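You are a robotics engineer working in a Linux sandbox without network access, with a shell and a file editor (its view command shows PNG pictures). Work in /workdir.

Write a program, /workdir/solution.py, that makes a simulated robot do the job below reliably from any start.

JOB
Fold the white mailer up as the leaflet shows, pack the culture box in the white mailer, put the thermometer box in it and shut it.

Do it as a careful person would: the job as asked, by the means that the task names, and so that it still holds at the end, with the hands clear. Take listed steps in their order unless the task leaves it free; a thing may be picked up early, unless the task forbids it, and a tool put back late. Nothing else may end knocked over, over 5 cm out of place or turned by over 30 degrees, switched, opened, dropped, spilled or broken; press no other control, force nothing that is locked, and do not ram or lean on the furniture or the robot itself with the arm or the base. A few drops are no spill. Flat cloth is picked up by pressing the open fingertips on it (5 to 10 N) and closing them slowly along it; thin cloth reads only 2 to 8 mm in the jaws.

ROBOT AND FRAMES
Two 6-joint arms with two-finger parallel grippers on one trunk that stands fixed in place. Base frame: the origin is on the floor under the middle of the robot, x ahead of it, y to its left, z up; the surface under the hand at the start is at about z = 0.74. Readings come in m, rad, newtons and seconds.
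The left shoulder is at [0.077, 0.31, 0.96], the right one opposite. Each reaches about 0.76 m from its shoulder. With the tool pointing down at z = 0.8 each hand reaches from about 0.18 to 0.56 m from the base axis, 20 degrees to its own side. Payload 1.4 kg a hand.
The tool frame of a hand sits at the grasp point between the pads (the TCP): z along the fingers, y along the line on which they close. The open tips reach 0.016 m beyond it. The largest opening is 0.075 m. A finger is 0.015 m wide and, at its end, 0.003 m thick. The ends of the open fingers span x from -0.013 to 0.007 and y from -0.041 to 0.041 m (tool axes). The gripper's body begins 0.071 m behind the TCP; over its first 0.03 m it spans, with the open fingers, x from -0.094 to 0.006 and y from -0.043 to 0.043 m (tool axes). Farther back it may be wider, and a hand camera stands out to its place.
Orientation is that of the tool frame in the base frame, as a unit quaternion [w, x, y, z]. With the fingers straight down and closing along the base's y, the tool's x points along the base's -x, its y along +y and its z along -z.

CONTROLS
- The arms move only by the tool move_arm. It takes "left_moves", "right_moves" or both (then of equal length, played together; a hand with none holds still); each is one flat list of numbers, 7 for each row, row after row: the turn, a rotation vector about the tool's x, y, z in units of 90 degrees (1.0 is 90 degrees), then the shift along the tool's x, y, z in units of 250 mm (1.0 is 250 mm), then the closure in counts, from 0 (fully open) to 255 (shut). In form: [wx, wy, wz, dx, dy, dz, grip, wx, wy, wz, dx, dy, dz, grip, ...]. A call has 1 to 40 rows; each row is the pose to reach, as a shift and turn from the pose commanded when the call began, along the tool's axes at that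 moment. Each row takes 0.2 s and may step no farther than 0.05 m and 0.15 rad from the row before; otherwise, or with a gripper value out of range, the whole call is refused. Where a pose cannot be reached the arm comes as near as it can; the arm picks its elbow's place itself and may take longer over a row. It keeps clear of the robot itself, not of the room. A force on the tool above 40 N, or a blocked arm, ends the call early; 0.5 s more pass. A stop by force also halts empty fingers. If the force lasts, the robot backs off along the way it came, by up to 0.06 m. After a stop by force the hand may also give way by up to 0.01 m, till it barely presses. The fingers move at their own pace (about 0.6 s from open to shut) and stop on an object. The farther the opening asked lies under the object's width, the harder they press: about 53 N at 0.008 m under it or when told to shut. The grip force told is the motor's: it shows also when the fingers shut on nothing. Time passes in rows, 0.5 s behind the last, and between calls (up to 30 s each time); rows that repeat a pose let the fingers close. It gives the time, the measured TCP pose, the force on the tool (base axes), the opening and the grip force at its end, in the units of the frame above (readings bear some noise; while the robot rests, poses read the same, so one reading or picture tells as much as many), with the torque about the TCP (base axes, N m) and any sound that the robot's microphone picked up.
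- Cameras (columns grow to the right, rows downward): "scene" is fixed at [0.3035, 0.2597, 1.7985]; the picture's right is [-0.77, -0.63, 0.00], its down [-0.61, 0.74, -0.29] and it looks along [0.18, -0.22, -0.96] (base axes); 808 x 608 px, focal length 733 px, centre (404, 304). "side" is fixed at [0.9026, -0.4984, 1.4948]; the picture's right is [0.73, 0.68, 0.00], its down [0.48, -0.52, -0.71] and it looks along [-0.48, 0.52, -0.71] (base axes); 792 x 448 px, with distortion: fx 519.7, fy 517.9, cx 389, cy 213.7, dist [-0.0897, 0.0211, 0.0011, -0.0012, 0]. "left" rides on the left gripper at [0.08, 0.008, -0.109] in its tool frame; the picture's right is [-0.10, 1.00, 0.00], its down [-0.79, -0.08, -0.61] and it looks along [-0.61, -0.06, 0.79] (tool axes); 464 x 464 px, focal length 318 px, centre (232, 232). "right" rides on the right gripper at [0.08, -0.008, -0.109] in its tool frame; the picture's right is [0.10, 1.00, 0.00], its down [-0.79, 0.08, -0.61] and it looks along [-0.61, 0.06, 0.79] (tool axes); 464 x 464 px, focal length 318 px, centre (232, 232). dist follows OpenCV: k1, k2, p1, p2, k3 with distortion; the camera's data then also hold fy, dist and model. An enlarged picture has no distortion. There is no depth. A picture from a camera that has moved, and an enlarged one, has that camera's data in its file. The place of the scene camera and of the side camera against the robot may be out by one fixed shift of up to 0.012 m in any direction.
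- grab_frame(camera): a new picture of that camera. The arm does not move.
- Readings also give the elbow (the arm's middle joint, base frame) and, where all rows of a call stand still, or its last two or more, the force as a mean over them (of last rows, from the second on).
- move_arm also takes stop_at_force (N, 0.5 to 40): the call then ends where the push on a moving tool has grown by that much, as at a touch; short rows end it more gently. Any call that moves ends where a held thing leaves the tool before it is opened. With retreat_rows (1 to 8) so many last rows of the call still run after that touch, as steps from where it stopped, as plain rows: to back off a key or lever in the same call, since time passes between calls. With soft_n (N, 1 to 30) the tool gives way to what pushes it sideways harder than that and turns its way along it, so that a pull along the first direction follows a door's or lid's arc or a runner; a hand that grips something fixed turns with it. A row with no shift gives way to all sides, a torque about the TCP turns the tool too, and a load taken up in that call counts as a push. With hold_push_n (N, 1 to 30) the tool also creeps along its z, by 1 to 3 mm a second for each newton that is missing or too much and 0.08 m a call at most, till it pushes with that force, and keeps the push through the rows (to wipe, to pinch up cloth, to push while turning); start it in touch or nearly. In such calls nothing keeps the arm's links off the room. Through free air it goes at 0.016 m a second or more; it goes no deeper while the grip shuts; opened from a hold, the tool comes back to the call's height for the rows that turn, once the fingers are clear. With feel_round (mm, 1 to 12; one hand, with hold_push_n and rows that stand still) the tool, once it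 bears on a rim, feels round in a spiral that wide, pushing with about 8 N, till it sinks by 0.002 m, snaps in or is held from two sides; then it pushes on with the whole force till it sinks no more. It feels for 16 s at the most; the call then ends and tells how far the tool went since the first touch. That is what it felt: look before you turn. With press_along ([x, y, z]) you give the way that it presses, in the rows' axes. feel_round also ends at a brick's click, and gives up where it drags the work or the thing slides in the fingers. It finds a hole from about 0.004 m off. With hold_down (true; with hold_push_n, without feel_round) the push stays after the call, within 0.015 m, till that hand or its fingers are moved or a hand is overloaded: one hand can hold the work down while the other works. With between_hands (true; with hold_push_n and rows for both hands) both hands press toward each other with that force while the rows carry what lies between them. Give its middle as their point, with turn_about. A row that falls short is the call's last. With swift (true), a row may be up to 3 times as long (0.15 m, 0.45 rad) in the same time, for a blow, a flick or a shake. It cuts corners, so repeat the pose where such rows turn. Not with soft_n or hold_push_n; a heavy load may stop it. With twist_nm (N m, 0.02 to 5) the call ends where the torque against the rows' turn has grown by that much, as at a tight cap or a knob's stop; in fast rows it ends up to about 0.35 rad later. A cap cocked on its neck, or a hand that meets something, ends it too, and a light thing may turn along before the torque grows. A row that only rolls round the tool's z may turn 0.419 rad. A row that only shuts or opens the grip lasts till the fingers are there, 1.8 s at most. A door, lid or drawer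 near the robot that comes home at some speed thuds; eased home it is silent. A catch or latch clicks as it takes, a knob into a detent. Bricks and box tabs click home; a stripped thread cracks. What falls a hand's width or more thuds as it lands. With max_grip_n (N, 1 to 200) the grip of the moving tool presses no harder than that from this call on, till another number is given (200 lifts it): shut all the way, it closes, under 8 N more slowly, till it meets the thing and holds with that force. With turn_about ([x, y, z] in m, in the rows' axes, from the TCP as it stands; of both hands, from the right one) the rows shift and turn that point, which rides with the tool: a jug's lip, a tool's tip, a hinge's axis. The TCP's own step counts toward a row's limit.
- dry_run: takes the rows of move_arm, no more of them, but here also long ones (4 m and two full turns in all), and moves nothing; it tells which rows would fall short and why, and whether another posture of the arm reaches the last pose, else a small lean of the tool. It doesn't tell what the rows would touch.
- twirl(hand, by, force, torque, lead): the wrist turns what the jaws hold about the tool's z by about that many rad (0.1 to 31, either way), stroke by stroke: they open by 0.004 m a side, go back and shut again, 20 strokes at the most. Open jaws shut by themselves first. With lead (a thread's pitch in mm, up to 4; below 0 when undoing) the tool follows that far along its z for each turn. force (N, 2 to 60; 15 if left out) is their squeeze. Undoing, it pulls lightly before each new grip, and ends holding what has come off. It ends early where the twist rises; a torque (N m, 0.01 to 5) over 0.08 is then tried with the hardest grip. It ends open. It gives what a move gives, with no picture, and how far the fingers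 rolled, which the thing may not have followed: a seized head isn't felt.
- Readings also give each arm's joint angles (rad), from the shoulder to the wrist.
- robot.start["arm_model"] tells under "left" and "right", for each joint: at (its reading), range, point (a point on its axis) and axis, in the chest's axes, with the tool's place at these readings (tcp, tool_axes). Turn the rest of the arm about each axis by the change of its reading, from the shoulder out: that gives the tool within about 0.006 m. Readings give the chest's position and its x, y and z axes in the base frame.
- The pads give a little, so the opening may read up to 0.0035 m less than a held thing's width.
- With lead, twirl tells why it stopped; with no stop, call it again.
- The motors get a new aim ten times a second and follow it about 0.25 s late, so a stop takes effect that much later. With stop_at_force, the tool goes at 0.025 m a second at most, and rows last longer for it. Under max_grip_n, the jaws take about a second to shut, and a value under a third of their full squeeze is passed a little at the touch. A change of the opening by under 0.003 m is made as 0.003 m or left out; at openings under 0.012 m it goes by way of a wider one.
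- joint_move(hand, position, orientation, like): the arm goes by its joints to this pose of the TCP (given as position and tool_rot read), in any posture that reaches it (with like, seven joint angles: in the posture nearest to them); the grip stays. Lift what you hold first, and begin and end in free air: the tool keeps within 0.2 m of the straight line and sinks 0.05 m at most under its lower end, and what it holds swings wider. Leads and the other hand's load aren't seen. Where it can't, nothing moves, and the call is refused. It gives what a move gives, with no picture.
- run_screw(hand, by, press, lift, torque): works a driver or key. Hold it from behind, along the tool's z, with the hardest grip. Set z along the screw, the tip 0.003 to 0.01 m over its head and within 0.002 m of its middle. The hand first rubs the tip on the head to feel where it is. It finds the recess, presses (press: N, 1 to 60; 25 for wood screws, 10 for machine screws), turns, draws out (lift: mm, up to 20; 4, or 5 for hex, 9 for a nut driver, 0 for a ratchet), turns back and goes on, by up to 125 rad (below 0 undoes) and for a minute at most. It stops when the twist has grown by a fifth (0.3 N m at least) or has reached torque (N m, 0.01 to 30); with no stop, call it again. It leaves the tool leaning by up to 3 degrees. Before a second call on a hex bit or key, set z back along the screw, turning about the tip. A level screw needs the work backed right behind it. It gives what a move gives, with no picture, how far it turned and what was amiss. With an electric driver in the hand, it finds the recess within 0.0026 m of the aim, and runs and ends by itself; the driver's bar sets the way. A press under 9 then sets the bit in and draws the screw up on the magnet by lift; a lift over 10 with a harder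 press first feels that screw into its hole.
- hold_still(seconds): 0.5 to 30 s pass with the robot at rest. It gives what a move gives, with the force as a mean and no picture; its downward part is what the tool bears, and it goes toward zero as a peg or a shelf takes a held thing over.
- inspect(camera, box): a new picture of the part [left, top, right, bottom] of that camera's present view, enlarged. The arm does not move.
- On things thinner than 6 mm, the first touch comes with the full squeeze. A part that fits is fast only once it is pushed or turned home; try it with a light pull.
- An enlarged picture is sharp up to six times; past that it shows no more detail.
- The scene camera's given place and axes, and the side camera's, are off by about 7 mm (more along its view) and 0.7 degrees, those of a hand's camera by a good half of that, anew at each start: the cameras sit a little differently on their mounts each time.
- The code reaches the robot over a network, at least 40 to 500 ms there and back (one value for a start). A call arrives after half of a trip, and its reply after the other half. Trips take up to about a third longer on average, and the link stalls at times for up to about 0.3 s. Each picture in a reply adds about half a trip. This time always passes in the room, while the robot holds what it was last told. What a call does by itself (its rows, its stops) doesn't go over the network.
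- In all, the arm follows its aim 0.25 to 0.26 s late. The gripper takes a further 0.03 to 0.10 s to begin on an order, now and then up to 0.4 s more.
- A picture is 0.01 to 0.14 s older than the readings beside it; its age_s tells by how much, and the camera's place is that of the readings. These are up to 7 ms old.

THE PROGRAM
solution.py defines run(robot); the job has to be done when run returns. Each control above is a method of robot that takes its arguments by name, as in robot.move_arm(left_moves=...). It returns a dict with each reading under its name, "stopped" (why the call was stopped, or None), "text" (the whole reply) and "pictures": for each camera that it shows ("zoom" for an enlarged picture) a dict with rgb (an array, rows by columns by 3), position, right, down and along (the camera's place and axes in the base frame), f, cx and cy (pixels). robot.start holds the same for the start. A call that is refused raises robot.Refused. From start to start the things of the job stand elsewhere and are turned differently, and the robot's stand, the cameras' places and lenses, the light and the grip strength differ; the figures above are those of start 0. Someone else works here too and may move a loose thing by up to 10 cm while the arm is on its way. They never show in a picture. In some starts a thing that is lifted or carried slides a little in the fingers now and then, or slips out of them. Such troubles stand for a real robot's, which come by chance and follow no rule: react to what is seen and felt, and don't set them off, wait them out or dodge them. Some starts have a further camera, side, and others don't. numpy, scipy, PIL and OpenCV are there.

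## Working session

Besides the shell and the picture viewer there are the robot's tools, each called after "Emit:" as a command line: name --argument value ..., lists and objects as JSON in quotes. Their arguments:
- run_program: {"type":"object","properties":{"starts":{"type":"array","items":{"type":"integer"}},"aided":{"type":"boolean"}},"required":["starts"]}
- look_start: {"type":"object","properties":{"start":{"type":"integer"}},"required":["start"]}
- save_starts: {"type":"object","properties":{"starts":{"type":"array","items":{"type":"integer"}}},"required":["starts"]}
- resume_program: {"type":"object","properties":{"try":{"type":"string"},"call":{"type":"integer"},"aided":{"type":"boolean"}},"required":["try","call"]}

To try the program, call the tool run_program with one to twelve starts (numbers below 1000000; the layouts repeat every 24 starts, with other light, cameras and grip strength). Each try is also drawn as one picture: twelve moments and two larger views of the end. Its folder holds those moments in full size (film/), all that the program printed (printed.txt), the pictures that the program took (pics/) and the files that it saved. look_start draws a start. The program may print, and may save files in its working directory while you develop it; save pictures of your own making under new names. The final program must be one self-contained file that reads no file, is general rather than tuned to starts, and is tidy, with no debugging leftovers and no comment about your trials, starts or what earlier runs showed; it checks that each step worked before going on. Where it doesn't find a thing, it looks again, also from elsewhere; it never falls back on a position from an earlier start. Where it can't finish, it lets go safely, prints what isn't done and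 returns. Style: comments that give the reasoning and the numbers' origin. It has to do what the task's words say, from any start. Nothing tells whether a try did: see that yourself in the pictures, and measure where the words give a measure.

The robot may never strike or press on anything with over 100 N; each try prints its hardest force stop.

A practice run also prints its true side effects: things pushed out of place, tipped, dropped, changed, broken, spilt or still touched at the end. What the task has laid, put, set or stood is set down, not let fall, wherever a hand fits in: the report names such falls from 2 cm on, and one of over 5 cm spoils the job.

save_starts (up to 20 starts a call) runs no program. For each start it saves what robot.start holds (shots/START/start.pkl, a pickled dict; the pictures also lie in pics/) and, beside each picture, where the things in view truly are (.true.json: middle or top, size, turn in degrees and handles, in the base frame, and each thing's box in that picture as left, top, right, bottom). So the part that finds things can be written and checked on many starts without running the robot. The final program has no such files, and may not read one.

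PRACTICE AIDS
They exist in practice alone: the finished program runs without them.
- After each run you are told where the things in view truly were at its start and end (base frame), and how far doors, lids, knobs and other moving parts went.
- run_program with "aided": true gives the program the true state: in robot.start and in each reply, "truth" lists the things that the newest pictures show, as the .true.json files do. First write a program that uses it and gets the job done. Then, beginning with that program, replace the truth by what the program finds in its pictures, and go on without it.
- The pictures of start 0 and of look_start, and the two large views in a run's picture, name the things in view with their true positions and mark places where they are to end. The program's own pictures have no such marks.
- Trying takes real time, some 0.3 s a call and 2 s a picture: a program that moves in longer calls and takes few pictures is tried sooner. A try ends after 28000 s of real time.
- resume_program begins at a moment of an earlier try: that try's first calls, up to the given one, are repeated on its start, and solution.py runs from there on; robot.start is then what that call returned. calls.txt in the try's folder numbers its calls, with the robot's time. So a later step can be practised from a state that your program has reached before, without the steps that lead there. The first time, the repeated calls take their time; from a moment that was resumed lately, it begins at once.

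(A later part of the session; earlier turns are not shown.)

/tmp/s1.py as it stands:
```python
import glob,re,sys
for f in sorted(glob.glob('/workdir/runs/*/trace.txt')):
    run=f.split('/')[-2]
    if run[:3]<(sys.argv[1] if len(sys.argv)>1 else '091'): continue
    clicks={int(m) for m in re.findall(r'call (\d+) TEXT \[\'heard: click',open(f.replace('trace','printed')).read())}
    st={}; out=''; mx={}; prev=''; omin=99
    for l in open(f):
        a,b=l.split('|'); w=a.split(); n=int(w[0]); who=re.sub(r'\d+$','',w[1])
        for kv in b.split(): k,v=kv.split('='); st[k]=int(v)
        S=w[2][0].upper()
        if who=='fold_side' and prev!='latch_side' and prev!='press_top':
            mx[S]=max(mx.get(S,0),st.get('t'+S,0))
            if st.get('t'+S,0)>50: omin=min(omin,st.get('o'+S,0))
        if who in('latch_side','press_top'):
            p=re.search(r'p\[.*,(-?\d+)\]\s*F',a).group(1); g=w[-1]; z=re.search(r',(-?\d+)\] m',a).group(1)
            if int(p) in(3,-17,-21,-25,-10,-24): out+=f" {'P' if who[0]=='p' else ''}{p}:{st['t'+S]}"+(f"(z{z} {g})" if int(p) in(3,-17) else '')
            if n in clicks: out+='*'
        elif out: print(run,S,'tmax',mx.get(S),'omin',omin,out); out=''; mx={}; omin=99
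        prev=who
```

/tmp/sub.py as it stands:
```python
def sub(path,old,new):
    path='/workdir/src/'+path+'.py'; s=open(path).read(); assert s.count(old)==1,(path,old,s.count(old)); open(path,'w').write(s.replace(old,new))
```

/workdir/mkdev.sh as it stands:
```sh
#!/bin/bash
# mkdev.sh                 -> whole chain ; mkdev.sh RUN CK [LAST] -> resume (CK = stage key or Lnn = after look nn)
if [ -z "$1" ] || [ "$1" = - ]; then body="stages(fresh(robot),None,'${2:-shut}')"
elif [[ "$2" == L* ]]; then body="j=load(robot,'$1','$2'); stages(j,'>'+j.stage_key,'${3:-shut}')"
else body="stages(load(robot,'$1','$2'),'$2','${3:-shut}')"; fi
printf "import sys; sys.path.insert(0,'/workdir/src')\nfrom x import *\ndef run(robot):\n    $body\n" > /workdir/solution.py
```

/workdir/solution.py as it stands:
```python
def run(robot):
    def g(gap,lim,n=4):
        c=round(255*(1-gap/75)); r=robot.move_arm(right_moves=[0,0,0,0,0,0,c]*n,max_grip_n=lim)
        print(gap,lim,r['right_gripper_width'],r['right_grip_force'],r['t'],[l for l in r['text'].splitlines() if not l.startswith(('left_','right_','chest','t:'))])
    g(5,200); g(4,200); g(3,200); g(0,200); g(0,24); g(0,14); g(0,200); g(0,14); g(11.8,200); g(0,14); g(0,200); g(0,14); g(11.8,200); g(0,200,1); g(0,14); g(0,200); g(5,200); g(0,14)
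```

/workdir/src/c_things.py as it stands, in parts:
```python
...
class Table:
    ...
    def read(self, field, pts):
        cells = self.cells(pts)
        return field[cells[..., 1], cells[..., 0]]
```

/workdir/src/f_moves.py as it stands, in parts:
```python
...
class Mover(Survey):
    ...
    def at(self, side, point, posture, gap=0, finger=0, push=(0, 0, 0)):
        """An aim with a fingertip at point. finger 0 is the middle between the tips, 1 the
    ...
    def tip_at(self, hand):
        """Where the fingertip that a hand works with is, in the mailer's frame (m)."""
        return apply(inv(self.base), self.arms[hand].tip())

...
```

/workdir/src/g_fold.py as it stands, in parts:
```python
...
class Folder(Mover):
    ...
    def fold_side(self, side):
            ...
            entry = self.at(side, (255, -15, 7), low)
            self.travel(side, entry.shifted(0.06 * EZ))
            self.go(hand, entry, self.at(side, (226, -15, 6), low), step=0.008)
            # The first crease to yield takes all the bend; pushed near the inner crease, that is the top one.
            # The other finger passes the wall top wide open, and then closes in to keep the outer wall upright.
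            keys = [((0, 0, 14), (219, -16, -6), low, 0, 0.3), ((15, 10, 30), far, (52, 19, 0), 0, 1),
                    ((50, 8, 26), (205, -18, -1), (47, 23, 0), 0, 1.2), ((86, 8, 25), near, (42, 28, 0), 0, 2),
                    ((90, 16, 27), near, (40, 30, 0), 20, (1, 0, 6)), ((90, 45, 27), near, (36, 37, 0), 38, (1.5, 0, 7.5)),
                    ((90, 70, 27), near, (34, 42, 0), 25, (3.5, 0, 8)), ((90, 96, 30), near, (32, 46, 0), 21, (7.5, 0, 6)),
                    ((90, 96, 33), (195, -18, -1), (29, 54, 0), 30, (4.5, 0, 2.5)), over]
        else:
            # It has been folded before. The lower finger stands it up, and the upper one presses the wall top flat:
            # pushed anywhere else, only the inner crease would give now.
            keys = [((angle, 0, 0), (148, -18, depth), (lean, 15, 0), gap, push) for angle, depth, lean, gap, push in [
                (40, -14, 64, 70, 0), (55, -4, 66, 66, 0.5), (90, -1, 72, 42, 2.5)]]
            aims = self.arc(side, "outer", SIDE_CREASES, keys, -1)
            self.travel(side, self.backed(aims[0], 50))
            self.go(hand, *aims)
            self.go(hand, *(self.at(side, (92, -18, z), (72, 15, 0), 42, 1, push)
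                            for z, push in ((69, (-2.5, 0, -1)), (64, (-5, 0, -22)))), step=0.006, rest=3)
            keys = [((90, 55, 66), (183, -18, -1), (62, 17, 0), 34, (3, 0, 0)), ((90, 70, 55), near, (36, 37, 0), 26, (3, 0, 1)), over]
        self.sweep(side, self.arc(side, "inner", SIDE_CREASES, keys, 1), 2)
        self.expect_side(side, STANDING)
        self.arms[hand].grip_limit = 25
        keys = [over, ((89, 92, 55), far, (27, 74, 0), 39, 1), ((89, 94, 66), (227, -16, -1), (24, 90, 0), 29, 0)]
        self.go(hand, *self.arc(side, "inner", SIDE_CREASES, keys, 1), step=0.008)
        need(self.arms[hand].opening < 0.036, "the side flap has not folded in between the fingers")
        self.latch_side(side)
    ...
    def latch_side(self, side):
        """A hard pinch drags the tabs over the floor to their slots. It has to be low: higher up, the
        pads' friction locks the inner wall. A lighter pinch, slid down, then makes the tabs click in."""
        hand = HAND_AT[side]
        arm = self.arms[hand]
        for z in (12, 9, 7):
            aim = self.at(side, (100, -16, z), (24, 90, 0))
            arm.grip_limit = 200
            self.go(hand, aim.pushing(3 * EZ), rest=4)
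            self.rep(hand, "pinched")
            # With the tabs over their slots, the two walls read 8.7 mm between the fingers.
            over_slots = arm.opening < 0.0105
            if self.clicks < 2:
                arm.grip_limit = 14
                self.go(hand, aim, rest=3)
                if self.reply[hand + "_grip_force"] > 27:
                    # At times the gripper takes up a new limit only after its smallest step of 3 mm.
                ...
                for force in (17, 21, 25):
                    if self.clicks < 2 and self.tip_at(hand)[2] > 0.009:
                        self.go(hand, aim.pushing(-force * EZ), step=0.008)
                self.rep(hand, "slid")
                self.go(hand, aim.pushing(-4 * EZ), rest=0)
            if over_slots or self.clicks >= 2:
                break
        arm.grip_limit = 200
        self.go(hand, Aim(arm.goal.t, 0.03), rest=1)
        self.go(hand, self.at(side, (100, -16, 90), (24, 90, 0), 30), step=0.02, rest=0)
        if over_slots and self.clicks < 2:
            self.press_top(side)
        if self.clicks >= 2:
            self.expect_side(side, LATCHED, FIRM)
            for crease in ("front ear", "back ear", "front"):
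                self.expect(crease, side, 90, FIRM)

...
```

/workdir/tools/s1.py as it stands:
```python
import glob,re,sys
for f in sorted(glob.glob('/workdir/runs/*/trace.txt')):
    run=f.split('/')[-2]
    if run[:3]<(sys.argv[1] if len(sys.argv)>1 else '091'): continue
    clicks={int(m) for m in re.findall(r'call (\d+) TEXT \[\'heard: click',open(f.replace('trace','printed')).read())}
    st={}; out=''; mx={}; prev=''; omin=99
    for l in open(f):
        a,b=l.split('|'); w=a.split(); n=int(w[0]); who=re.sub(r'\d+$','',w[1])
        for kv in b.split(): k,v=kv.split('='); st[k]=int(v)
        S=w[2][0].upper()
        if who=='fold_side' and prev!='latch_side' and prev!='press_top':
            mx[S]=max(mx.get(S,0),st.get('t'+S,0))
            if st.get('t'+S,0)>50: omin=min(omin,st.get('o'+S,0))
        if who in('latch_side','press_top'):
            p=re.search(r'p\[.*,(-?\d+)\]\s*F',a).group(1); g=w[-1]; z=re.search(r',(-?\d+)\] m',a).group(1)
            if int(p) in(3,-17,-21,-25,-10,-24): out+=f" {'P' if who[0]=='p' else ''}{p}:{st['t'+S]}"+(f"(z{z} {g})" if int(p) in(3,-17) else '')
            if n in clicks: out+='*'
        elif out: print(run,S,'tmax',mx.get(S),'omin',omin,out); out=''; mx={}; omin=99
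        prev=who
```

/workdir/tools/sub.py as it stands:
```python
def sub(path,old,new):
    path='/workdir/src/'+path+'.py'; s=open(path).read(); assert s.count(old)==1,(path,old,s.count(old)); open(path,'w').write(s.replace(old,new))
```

```bash
cd /workdir; ./mkdev.sh 105 L16 sides
```

```text
(no output)
```

Emit:
resume_program --try "105_start263" --call 412 --aided true

```text
start 263: the program ran to its end; ended at 987 s after 146 calls; force stops 0; side effects: none; picture: runs/108_start263/film.png
truly, at the start (base frame, m): white mailer middle [0.371, -0.031, 0.741], turned -113.0 degrees; culture box middle [0.493, 0.303, 0.749], turned -91.0 degrees; white mailer inside top [0.375, -0.032, 0.743], turned -113.0 degrees; thermometer box middle [0.483, -0.3, 0.749], turned 144.0 degrees; white mailer right inner wall middle [0.293, -0.219, 0.741], turned to 0.0 degrees (shut 90.0, open 0.0); white mailer right wall top middle [0.306, -0.187, 0.741], turned to 0.0 degrees (shut 90.0, open 0.0); white mailer left front ear middle [0.335, 0.122, 0.741], turned to -0.0 degrees (shut 90.0, open 0.0); white mailer left inner wall middle [0.449, 0.158, 0.741], turned to 0.0 degrees (shut 90.0, open 0.0); white mailer right outer wall middle [0.319, -0.155, 0.741], turned to 0.0 degrees (shut 90.0, open 0.0); white mailer right back ear middle [0.407, -0.183, 0.741], turned to 0.0 degrees (shut 90.0, open 0.0); white mailer left wall top middle [0.436, 0.126, 0.741], turned to 0.0 degrees (shut 90.0, open 0.0); white mailer right lid wing middle [0.498, -0.208, 0.741], turned to 0.0 degrees (shut 90.0, open 0.0); white mailer right front ear middle [0.237, -0.113, 0.741], turned to -0.0 degrees (shut 90.0, open 0.0)
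truly, at the end (base frame, m): white mailer middle [0.4, -0.004, 0.741], turned -87.0 degrees; culture box middle [0.526, 0.343, 0.749], turned 180.0 degrees; white mailer inside top [0.404, -0.004, 0.743], turned -87.0 degrees; thermometer box middle [0.486, -0.395, 0.749], turned -152.0 degrees; white mailer left lid wing middle [0.456, 0.115, 0.865], turned to 0.0 degrees (shut 90.0, open 0.0); white mailer right lid wing middle [0.471, -0.115, 0.865], turned to -2.5 degrees (shut 90.0, open 0.0); white mailer left wall top middle [0.394, 0.096, 0.805], turned to 80.6 degrees (shut 90.0, open 0.0); white mailer right wall top middle [0.406, -0.104, 0.805], turned to 80.5 degrees (shut 90.0, open 0.0); white mailer left front ear middle [0.36, 0.094, 0.772], turned to 89.5 degrees (shut 90.0, open 0.0); white mailer left outer wall middle [0.394, 0.099, 0.773], turned to 89.6 degrees (shut 90.0, open 0.0); white mailer right outer wall middle [0.406, -0.107, 0.773], turned to 89.6 degrees (shut 90.0, open 0.0); white mailer left inner wall middle [0.394, 0.092, 0.775], turned to 98.7 degrees (shut 90.0, open 0.0); white mailer right inner wall middle [0.406, -0.1, 0.775], turned to 98.8 degrees (shut 90.0, open 0.0); white mailer left back ear middle [0.428, 0.098, 0.772], turned to 89.5 degrees (shut 90.0, open 0.0); white mailer right back ear middle [0.44, -0.102, 0.772], turned to 89.5 degrees (shut 90.0, open 0.0); white mailer tuck flap middle [0.465, 0.0, 0.952], turned to 0.1 degrees (shut 90.0, open 0.0)
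truly, parts that move: white mailer right inner wall turns from 90 (shut) to 0 (open) degrees: 0 at the start, 0 to 111.6 on the way, 98.8 at the end; white mailer right wall top turns from 90 (shut) to 0 (open) degrees: 0 at the start, -0.4 to 86.6 on the way, 80.5 at the end; white mailer left front ear turns from 90 (shut) to 0 (open) degrees: -0 at the start, -75.5 to 167.7 on the way, 89.5 at the end; white mailer left inner wall turns from 90 (shut) to 0 (open) degrees: 0 at the start, 0 to 107.8 on the way, 98.7 at the end; white mailer right outer wall turns from 90 (shut) to 0 (open) degrees: 0 at the start, 0 to 90.4 on the way, 89.6 at the end; white mailer right back ear turns from 90 (shut) to 0 (open) degrees: 0 at the start, -42.5 to 162.2 on the way, 89.5 at the end; white mailer left wall top turns from 90 (shut) to 0 (open) degrees: 0 at the start, -0.9 to 98.4 on the way, 80.6 at the end; white mailer right lid wing turns from 90 (shut) to 0 (open) degrees: 0 at the start, -12.3 to 45.2 on the way, -2.5 at the end
pressed r [ 97.4 -10.1  64. ] miss [-0.1 -2.1 -3. ] F [-0.7  0.1 13.4] w 0.0 45.1
pressed r [ 99.4 -15.   57. ] miss [  1.9  -7.  -10. ] F [-0.2  0.1 26.5] w 0.0 45.4
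look 1 c458 | 0.85 moved -0,-1,0.3 oR=53 tR=36(46!) iR=70(66!)
call 491 TEXT ['heard: click, click']
pressed r [97.4 -9.1 65. ] miss [-0.1 -1.1 -2. ] F [ 0.   0.4 13.1] w 0.0 45.6
look 2 c500 | 0.88 moved 1,1,0.3 back=89
look 3 c513 | 0.88 moved -2,0,0.1 iL=10
call 535 STOPPED row 3 (left hand): the held thing left the tool
call 537 STOPPED row 3 (left hand): the held thing left the tool
call 545 TEXT ['heard: click, click']
look 4 c558 | 0.84 moved 1,-1,-0.4 
checkpoint sides call 558 t 985.9
```

```bash
cd /workdir; python /tmp/s1.py 108; grep "fold_side\|latch" runs/108_start263/trace.txt | cut -c1-130 | head -70
```

```text
108_start263 R tmax 84 omin 85  3:67(z17 w8/42) -17:69(z12 w9/36) -21:69 -25:69 P-10:49 P-24:47
108_start263 R tmax 87 omin 85  3:70(z16 w8/59) -17:73(z11 w9/15) -21:73 -25:76 P-10:80*
108_start263 L tmax 98 omin 82  3:72(z19 w8/59) -17:80(z15 w9/15)*
425 fold_side205 r[192,-34,37] m[1,-5,-3] p[0,0,0] F[1,-1,1] w70/0 | 
426 fold_side206 r[104,-19,45] m[-1,-1,-1] p[-2,-0,0] F[6,-0,1] w42/1 | oR=90 beR=90
427 fold_side207 r[90,-19,59] m[-2,-1,-5] p[-5,-0,-22] F[3,-1,24] w44/11 | oR=87 tR=84 iR=52
428 fold_side210 r[86,-20,64] m[-2,-2,-0] p[-2,-0,-2] F[1,3,-1] w32/1 | tR=58 iR=68
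429 fold_side210 r[85,-20,59] m[-1,-2,-4] p[-2,0,-2] F[-0,1,-1] w27/1 | oR=85 tR=61 iR=75
430 fold_side210 r[81,-19,56] m[-0,-1,-2] p[-0,-0,-1] F[0,1,0] w30/0 | tR=57 iR=77
431 fold_side210 r[74,-20,50] m[-0,-2,-1] p[-0,-0,-1] F[1,-3,1] w35/1 | tR=55 iR=78
432 fold_side210 r[66,-19,44] m[-1,-1,-0] p[0,-0,-1] F[1,-2,2] w41/0 | tR=54 iR=81
433 fold_side210 r[64,-18,40] m[1,-0,-0] p[1,-0,-1] F[1,-2,1] w46/0 | 
434 fold_side210 r[64,-18,39] m[1,-0,-1] p[1,-0,-1] F[1,-1,1] w46/0 | 
435 fold_side214 r[75,-13,17] m[-1,3,3] p[0,0,0] F[1,-3,1] w29/0 | oR=88 tR=67 iR=93
436 latch_side228 r[100,-12,17] m[-0,4,5] p[0,0,3] F[-1,1,0] w8/42 | oR=90 iR=111
437 latch_side234 r[100,-12,17] m[0,4,5] p[0,0,0] F[-2,3,2] w8/42 | 
438 latch_side237 r[100,-13,17] m[-0,3,5] p[0,0,0] F[-1,1,0] w12/1 | tR=69 iR=108
439 latch_side238 r[101,-13,16] m[1,3,4] p[0,0,0] F[-0,0,2] w9/37 | iR=111
440 latch_side242 r[102,-18,12] m[2,-2,-0] p[0,0,-17] F[-2,3,16] w9/36 | 
441 latch_side242 r[102,-19,11] m[2,-3,-1] p[0,0,-21] F[-2,3,19] w9/37 | 
442 latch_side242 r[102,-20,10] m[2,-4,-2] p[0,0,-25] F[-2,2,22] w9/36 | 
443 latch_side244 r[100,-14,15] m[-0,2,3] p[0,0,-4] F[-1,-2,8] w9/36 | 
444 latch_side248 r[98,-14,16] m[-2,2,4] p[0,0,0] F[-2,2,-0] w30/0 | iR=98
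445 latch_side249 r[96,-12,93] m[-4,4,3] p[0,0,0] F[1,-0,-2] w30/0 | oR=52 tR=46 iR=66 beR=88
451 fold_side217 r[243,-44,168] m[3,1,-2] p[0,0,0] F[-2,-2,-0] w75/0 | 
470 fold_side205 r[192,-34,38] m[1,-5,-2] p[0,0,0] F[0,-0,1] w70/0 | 
471 fold_side206 r[105,-19,46] m[-0,-1,-0] p[-3,0,0] F[5,0,2] w42/2 | oR=90 beR=90
472 fold_side207 r[91,-18,59] m[-1,-0,-5] p[-5,0,-22] F[1,0,24] w44/12 | oR=88 tR=87 iR=52
473 fold_side210 r[85,-19,64] m[-3,-1,-1] p[-2,-0,-2] F[1,2,-0] w32/1 | oR=90 tR=60 iR=66
474 fold_side210 r[86,-20,59] m[-0,-2,-4] p[-1,-0,-2] F[0,1,-1] w28/0 | oR=85 tR=53 iR=82
475 fold_side210 r[82,-20,56] m[-0,-2,-3] p[-0,-1,-1] F[1,2,0] w29/1 | tR=55 iR=80
476 fold_side210 r[74,-20,49] m[0,-2,-2] p[-0,-1,-1] F[1,-3,1] w36/0 | 
477 fold_side210 r[67,-20,43] m[-0,-2,-1] p[0,-0,-1] F[1,-2,2] w42/0 | 
478 fold_side210 r[64,-19,39] m[0,-1,-1] p[1,-0,-1] F[2,-3,3] w45/0 | iR=83
479 fold_side210 r[64,-19,37] m[1,-1,-2] p[0,-0,-1] F[1,-2,1] w45/0 | 
480 fold_side214 r[75,-14,16] m[-1,2,1] p[0,0,0] F[3,-3,1] w30/1 | oR=88 tR=68 iR=92
481 latch_side228 r[100,-12,16] m[0,4,4] p[0,0,3] F[-1,1,0] w8/59 | oR=90 tR=70 iR=111
482 latch_side234 r[101,-13,15] m[1,3,3] p[0,0,0] F[-1,1,1] w9/14 | 
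483 latch_side242 r[102,-16,11] m[2,-0,-1] p[0,0,-17] F[-2,2,16] w9/15 | tR=73 iR=107
484 latch_side242 r[102,-18,10] m[2,-2,-2] p[0,0,-21] F[-2,2,14] w9/15 | 
485 latch_side242 r[103,-20,8] m[3,-4,-4] p[0,0,-25] F[-3,2,18] w9/16 | tR=76 iR=104
486 latch_side244 r[101,-12,14] m[1,4,2] p[0,0,-4] F[0,-1,5] w9/15 | 
487 latch_side248 r[100,-14,14] m[0,2,2] p[0,0,0] F[-0,0,-0] w30/0 | 
488 latch_side249 r[98,-10,93] m[-2,6,3] p[0,0,0] F[1,-0,-2] w30/0 | 
493 fold_side217 r[242,-44,168] m[2,1,-2] p[0,0,0] F[-2,-3,0] w75/0 | 
519 fold_side190 l[-255,-20,66] m[-0,-5,-1] p[0,0,0] F[-0,-0,1] w0/42 | 
520 fold_side191 l[-229,-16,5] m[-3,-1,-1] p[0,0,0] F[-2,1,-1] w0/42 | iL=13
521 fold_side210 l[-224,-13,14] m[-6,3,-0] p[0,0,0] F[-3,3,-1] w0/41 | tL=3 iL=19
522 fold_side210 l[-214,-16,32] m[-2,1,0] p[2,0,-1] F[-3,3,-2] w0/42 | oL=6 tL=6 iL=24
523 fold_side210 l[-204,-16,46] m[-2,2,-1] p[2,0,-1] F[-2,1,-1] w0/41 | oL=10 tL=10 iL=30
524 fold_side210 l[-192,-19,58] m[-2,-1,-3] p[2,0,-1] F[-3,3,-2] w0/41 | oL=19
525 fold_side210 l[-178,-18,73] m[-2,-0,-1] p[2,0,-1] F[-2,2,-2] w0/41 | oL=31
526 fold_side210 l[-162,-21,82] m[-1,-3,-2] p[2,0,-1] F[-2,2,-1] w0/41 | oL=43 iL=27
527 fold_side210 l[-143,-20,85] m[-1,-2,-4] p[2,1,-2] F[-2,-1,-2] w0/41 | oL=59 tL=6 iL=22
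528 fold_side210 l[-123,-18,86] m[-1,0,-2] p[2,0,-1] F[-2,-2,0] w0/42 | oL=74 iL=20
529 fold_side210 l[-103,-20,82] m[0,-2,-0] p[2,0,-1] F[-3,-2,1] w0/41 | oL=89 tL=4 iL=18
530 fold_side210 l[-92,-19,85] m[3,-1,3] p[5,0,-4] F[-5,-3,3] w20/0 | tL=14 iL=31
531 fold_side210 l[-87,-19,81] m[4,-1,3] p[4,1,-6] F[-4,-2,5] w29/1 | tL=27 iL=33
532 fold_side210 l[-84,-19,77] m[4,-1,2] p[3,1,-7] F[-1,-0,6] w38/2 | tL=38
533 fold_side210 l[-88,-19,68] m[-2,-1,-4] p[1,1,-7] F[-1,-1,4] w32/1 | oL=84 tL=70
534 fold_side210 l[-89,-19,64] m[-5,-1,-4] p[1,0,-7] F[-4,-1,8] w25/1 | oL=82 tL=81
536 fold_side210 l[-86,-20,61] m[-2,-2,-2] p[2,0,-7] F[-2,-1,8] w22/3 | oL=86 tL=86 iL=35
538 fold_side210 l[-86,-19,57] m[-0,-1,-2] p[2,0,-7] F[-3,-0,7] w21/2 | front=90 oL=89 tL=98 feL=90
539 fold_side210 l[-69,-20,45] m[2,-2,-0] p[1,0,-2] F[-3,-2,3] w36/2 | 
540 fold_side210 l[-62,-18,42] m[2,0,2] p[0,0,-1] F[-2,-2,2] w44/0 | iL=30
541 fold_side210 l[-62,-17,42] m[2,1,2] p[0,0,-1] F[-2,-2,1] w44/0 | 
542 fold_side214 l[-76,-13,19] m[0,3,4] p[0,0,0] F[-3,-2,3] w28/2 | iL=61
543 latch_side228 l[-100,-11,19] m[0,5,7] p[0,0,3] F[1,1,0] w8/59 | oL=90 tL=72 iL=108 Y=-4
544 latch_side234 l[-100,-11,19] m[0,5,7] p[0,0,0] F[2,2,3] w9/15 | 
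545 latch_side242 l[-100,-15,15] m[0,1,3] p[0,0,-17] F[1,1,16] w9/15 | tL=80 iL=100
546 latch_side244 l[-100,-12,17] m[0,4,5] p[0,0,-4] F[1,-0,7] w9/16 | 
547 latch_side248 l[-99,-15,16] m[1,1,4] p[0,0,0] F[2,0,-1] w30/0 | 
548 latch_side249 l[-98,-13,89] m[2,3,-1] p[0,0,0] F[-1,-0,-2] w30/0 | 
```

```bash
cd /workdir; cat > /tmp/e4.py <<'E'
import sys,re; sys.path.insert(0,'/tmp')
from sub import sub
s=open('/workdir/src/g_fold.py').read()
a=s.index('        for z in (12, 9, 7):'); b=s.index('        arm.grip_limit = 200\n        self.go(hand, Aim(arm.goal.t, 0.03), rest=1)')
s=s[:a]+'''
        def astride(z, gap=0.0, push=0):
            return self.at(side, (100, -16, z), (24, 90, 0), gap, push=(0, 0, -push))

        arm.grip_limit = 200
        self.go(hand, astride(12, push=-3), rest=4)
        self.rep(hand, "pinched")
        # With the tabs over their slots, the two walls read 8.5 mm between the fingers.
        thick, gap = 1000 * arm.opening, 0
        arm.grip_limit = 14
        self.go(hand, astride(12), rest=3)
        for stroke in range(3):
            if self.clicks >= 2:
                break
            if stroke or self.reply[hand + "_grip_force"] > 27:
                # A new grip, also where the gripper has not eased. Its least step is 3 mm; 2.5 mm under a width give 16 N.
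                self.go(hand, astride(12, thick + 3.4), astride(22, thick + 3.4), rest=2)
                gap = thick - 2.5
                self.go(hand, astride(22, gap), rest=3)
            # The pads begin to slide at a push about as great as their squeeze.
            for force in (17, 21, 25):
                if self.clicks < 2 and self.tip_at(hand)[2] > 0.009:
                    self.go(hand, astride(12, gap, force), step=0.008)
            self.rep(hand, "slid")
            self.go(hand, astride(12, gap, 4), rest=0)
'''+s[b:]
s=s.replace('''        self.go(hand, Aim(arm.goal.t, 0.03), rest=1)
        self.go(hand, self.at(side, (100, -16, 90), (24, 90, 0), 30), step=0.02, rest=0)
        if over_slots and self.clicks < 2:''','''        self.go(hand, astride(12, 30))
        self.go(hand, astride(90, 30), step=0.02, rest=0)
        if thick < 10.5 and self.clicks < 2:''')
open('/workdir/src/g_fold.py','w').write(s)
sub('g_fold','25, (3.5, 0, 8))','25, (5, 0, 8))')
sub('g_fold','21, (7.5, 0, 6))','21, (8.7, 0, 5.2))')
sub('g_fold','(64, (-5, 0, -22))','(64, (-6, 0, -27))')
E
python /tmp/e4.py; sed -n '/def latch_side/,/def press_top/p' src/g_fold.py; ./mkdev.sh 105 L16 sides
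```

```text
    def latch_side(self, side):
        """A hard pinch drags the tabs over the floor to their slots. It has to be low: higher up, the
        pads' friction locks the inner wall. A lighter pinch, slid down, then makes the tabs click in."""
        hand = HAND_AT[side]
        arm = self.arms[hand]

        def astride(z, gap=0.0, push=0):
            return self.at(side, (100, -16, z), (24, 90, 0), gap, push=(0, 0, -push))

        arm.grip_limit = 200
        self.go(hand, astride(12, push=-3), rest=4)
        self.rep(hand, "pinched")
        # With the tabs over their slots, the two walls read 8.5 mm between the fingers.
        thick, gap = 1000 * arm.opening, 0
        arm.grip_limit = 14
        self.go(hand, astride(12), rest=3)
        for stroke in range(3):
            if self.clicks >= 2:
                break
            if stroke or self.reply[hand + "_grip_force"] > 27:
                # A new grip, also where the gripper has not eased. Its least step is 3 mm; 2.5 mm under a width give 16 N.
                self.go(hand, astride(12, thick + 3.4), astride(22, thick + 3.4), rest=2)
                gap = thick - 2.5
                self.go(hand, astride(22, gap), rest=3)
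            # The pads begin to slide at a push about as great as their squeeze.
            for force in (17, 21, 25):
                if self.clicks < 2 and self.tip_at(hand)[2] > 0.009:
                    self.go(hand, astride(12, gap, force), step=0.008)
            self.rep(hand, "slid")
            self.go(hand, astride(12, gap, 4), rest=0)
        arm.grip_limit = 200
        self.go(hand, astride(12, 30))
        self.go(hand, astride(90, 30), step=0.02, rest=0)
        if thick < 10.5 and self.clicks < 2:
            self.press_top(side)
        if self.clicks >= 2:
            self.expect_side(side, LATCHED, FIRM)
            for crease in ("front ear", "back ear", "front"):
                self.expect(crease, side, 90, FIRM)

    def press_top(self, side):
```

Emit:
resume_program --try "105_start263" --call 412 --aided true

```text
start 263: the program ran to its end; ended at 888 s after 94 calls; force stops 0; side effects: none; picture: runs/109_start263/film.png
truly, at the start (base frame, m): white mailer middle [0.371, -0.031, 0.741], turned -113.0 degrees; culture box middle [0.493, 0.303, 0.749], turned -91.0 degrees; white mailer inside top [0.375, -0.032, 0.743], turned -113.0 degrees; thermometer box middle [0.483, -0.3, 0.749], turned 144.0 degrees; white mailer right inner wall middle [0.293, -0.219, 0.741], turned to 0.0 degrees (shut 90.0, open 0.0); white mailer right wall top middle [0.306, -0.187, 0.741], turned to 0.0 degrees (shut 90.0, open 0.0); white mailer left front ear middle [0.335, 0.122, 0.741], turned to -0.0 degrees (shut 90.0, open 0.0); white mailer left inner wall middle [0.449, 0.158, 0.741], turned to 0.0 degrees (shut 90.0, open 0.0); white mailer right outer wall middle [0.319, -0.155, 0.741], turned to 0.0 degrees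 (shut 90.0, open 0.0); white mailer right back ear middle [0.407, -0.183, 0.741], turned to 0.0 degrees (shut 90.0, open 0.0); white mailer left wall top middle [0.436, 0.126, 0.741], turned to 0.0 degrees (shut 90.0, open 0.0); white mailer right lid wing middle [0.498, -0.208, 0.741], turned to 0.0 degrees (shut 90.0, open 0.0); white mailer right front ear middle [0.237, -0.113, 0.741], turned to -0.0 degrees (shut 90.0, open 0.0)
truly, at the end (base frame, m): white mailer middle [0.404, -0.002, 0.741], turned -87.0 degrees; culture box middle [0.526, 0.343, 0.749], turned 180.0 degrees; white mailer inside top [0.408, -0.002, 0.743], turned -87.0 degrees; thermometer box middle [0.486, -0.395, 0.749], turned -152.0 degrees; white mailer right lid wing middle [0.474, -0.113, 0.865], turned to -2.6 degrees (shut 90.0, open 0.0); white mailer left lid wing middle [0.461, 0.117, 0.865], turned to 0.0 degrees (shut 90.0, open 0.0); white mailer right wall top middle [0.409, -0.102, 0.805], turned to 79.7 degrees (shut 90.0, open 0.0); white mailer left wall top middle [0.398, 0.098, 0.805], turned to 80.5 degrees (shut 90.0, open 0.0); white mailer right outer wall middle [0.409, -0.105, 0.773], turned to 89.6 degrees (shut 90.0, open 0.0); white mailer left front ear middle [0.365, 0.096, 0.771], turned to 89.6 degrees (shut 90.0, open 0.0); white mailer left outer wall middle [0.398, 0.102, 0.773], turned to 89.6 degrees (shut 90.0, open 0.0); white mailer right inner wall middle [0.409, -0.098, 0.775], turned to 99.5 degrees (shut 90.0, open 0.0); white mailer left inner wall middle [0.398, 0.095, 0.775], turned to 98.7 degrees (shut 90.0, open 0.0); white mailer right back ear middle [0.444, -0.1, 0.772], turned to 89.6 degrees (shut 90.0, open 0.0); white mailer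 left back ear middle [0.433, 0.1, 0.772], turned to 89.5 degrees (shut 90.0, open 0.0); white mailer tuck flap middle [0.469, 0.002, 0.952], turned to 0.1 degrees (shut 90.0, open 0.0)
truly, parts that move: white mailer right inner wall turns from 90 (shut) to 0 (open) degrees: 0 at the start, 0 to 110 on the way, 99.5 at the end; white mailer right wall top turns from 90 (shut) to 0 (open) degrees: 0 at the start, 0 to 85.4 on the way, 79.7 at the end; white mailer left front ear turns from 90 (shut) to 0 (open) degrees: -0 at the start, -0 to 91.7 on the way, 89.6 at the end; white mailer left inner wall turns from 90 (shut) to 0 (open) degrees: 0 at the start, 0 to 107.8 on the way, 98.7 at the end; white mailer right outer wall turns from 90 (shut) to 0 (open) degrees: 0 at the start, 0 to 90.3 on the way, 89.6 at the end; white mailer right back ear turns from 90 (shut) to 0 (open) degrees: 0 at the start, 0 to 89.8 on the way, 89.6 at the end; white mailer left wall top turns from 90 (shut) to 0 (open) degrees: 0 at the start, -0.5 to 99.1 on the way, 80.5 at the end; white mailer right lid wing turns from 90 (shut) to 0 (open) degrees: 0 at the start, -12.3 to 0 on the way, -2.6 at the end
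call 439 TEXT ['heard: click, click']
look 1 c450 | 0.88 moved -1,0,0.5 
look 2 c465 | 0.89 moved -3,0,-0.1 iL=13
call 495 TEXT ['heard: click, click']
look 3 c506 | 0.84 moved 1,0,-0.3 
checkpoint sides call 506 t 887.2
```

```bash
cd /workdir; python /tmp/s1.py 109; grep "fold_side20[67]\|latch" runs/109_start263/trace.txt | cut -c1-130 | head -40; grep "fold_side210 l" runs/109_start263/trace.txt | tail -11 | cut -c1-130; awk '$1>=146 && $1<=160' runs/105_start261/trace.txt | cut -c1-150
```

```text
109_start263 R tmax 85 omin 85  3:70(z17 w8/54) -17:73(z12 w9/15) -21:77 -25:80*
109_start263 L tmax 99 omin 88  3:72(z19 w8/59) -17:79(z15 w9/16) -21:80*
425 fold_side206 r[105,-18,45] m[-1,0,-1] p[-2,-0,0] F[2,-0,1] w42/0 | oR=90 beR=90
426 fold_side207 r[90,-19,57] m[-2,-1,-7] p[-6,0,-27] F[2,-0,28] w44/12 | oR=87 tR=85 iR=50
435 latch_side230 r[100,-12,17] m[-0,4,5] p[0,0,3] F[-1,1,-1] w8/54 | oR=90 iR=110
436 latch_side235 r[100,-13,16] m[0,3,4] p[0,0,0] F[-0,2,2] w9/16 | 
437 latch_side247 r[100,-16,12] m[-0,-0,0] p[0,0,-17] F[-2,1,15] w9/15 | tR=73 iR=107
438 latch_side247 r[102,-20,9] m[2,-4,-3] p[0,0,-21] F[-2,1,17] w9/16 | tR=77 iR=104
439 latch_side247 r[102,-20,8] m[2,-4,-4] p[0,0,-25] F[-2,2,19] w9/16 | tR=80 iR=100
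440 latch_side249 r[100,-13,13] m[0,3,1] p[0,0,-4] F[-0,-1,5] w9/16 | 
441 latch_side251 r[100,-14,14] m[-0,2,2] p[0,0,0] F[-1,0,-1] w30/0 | 
442 latch_side252 r[97,-10,92] m[-3,6,2] p[0,0,0] F[-0,1,-1] w30/0 | 
492 latch_side230 l[-100,-11,19] m[0,5,7] p[0,0,3] F[2,2,1] w8/59 | oL=90 tL=72 iL=108 X=404
493 latch_side235 l[-100,-12,18] m[0,4,6] p[0,0,0] F[1,2,1] w9/15 | 
494 latch_side247 l[-100,-15,15] m[0,1,3] p[0,0,-17] F[2,2,14] w9/16 | tL=79 iL=101
495 latch_side247 l[-101,-18,13] m[-1,-2,1] p[0,0,-21] F[1,1,17] w9/16 | back=89 tL=80 iL=100
496 latch_side249 l[-100,-12,17] m[0,4,5] p[0,0,-4] F[1,-1,6] w9/16 | 
497 latch_side251 l[-99,-13,17] m[1,3,5] p[0,0,0] F[1,1,-0] w30/0 | 
498 latch_side252 l[-98,-12,91] m[2,4,1] p[0,0,0] F[-0,0,-1] w30/0 | 
480 fold_side210 l[-104,-19,83] m[-0,-1,0] p[2,0,-1] F[-3,-1,1] w0/42 | oL=88
481 fold_side210 l[-91,-18,84] m[4,-0,3] p[5,0,-4] F[-5,-2,4] w20/0 | oL=90 tL=15 iL=31
482 fold_side210 l[-87,-18,81] m[4,-0,2] p[4,0,-6] F[-3,-2,6] w29/0 | tL=27 iL=33
483 fold_side210 l[-84,-18,79] m[4,0,3] p[2,0,-7] F[-2,-2,6] w38/1 | tL=36
484 fold_side210 l[-82,-19,73] m[4,-1,1] p[2,0,-7] F[-1,-1,6] w32/1 | tL=49 iL=35
485 fold_side210 l[-81,-19,69] m[4,-1,1] p[2,0,-8] F[-1,-1,6] w25/3 | tL=62
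486 fold_side210 l[-83,-19,61] m[2,-1,-2] p[2,0,-7] F[-1,-0,4] w23/1 | tL=90 iL=30
487 fold_side210 l[-84,-19,59] m[2,-1,-0] p[3,-0,-8] F[-4,-1,7] w20/2 | tL=99
488 fold_side210 l[-68,-23,47] m[2,-5,1] p[0,-0,-2] F[-2,-3,2] w37/0 | feL=90
489 fold_side210 l[-63,-18,42] m[1,-0,2] p[-0,0,-1] F[-1,-3,2] w46/1 | oL=88
490 fold_side210 l[-64,-18,40] m[-0,0,0] p[0,1,-2] F[-0,-2,2] w46/1 | iL=32
146 crack247 r[242,-44,167] m[2,1,-3] p[0,0,0] F[0,1,-2] w75/0 | 
151 hold176 l[-82,28,66] m[-1,-6,-3] p[0,0,0] F[0,1,1] w0/46 | 
152 hold177 l[-43,26,10] m[-1,-4,-3] p[0,0,0] F[-1,-3,1] w0/45 | 
153 hold178 l[-41,31,2] m[-6,1,-1] p[0,0,-20] F[-5,-5,27] w0/45 | 
154 hold180 l[-42,29,-2] m[-7,-1,-5] p[0,0,-25] F[-4,-3,30] w0/45 | 
155 raise_front53 r[56,-127,47] m[1,11,1] p[0,0,0] F[-0,-0,1] w75/0 | 
156 raise_front54 r[59,-86,14] m[0,0,0] p[0,0,0] F[-1,-2,7] w75/0 | front=10
157 withdraw21 l[-31,32,11] m[8,1,6] p[0,0,0] F[-1,-3,7] w20/0 | 
158 draw_back187 l[-75,35,60] m[3,-0,-2] p[0,0,0] F[0,0,-1] w20/0 | 
159 leave193 l[-240,-47,168] m[0,-2,-2] p[0,0,0] F[0,2,1] w75/0 | 
160 withdraw21 r[60,-86,13] m[1,1,-0] p[0,0,0] F[0,-3,7] w75/0 | 
```

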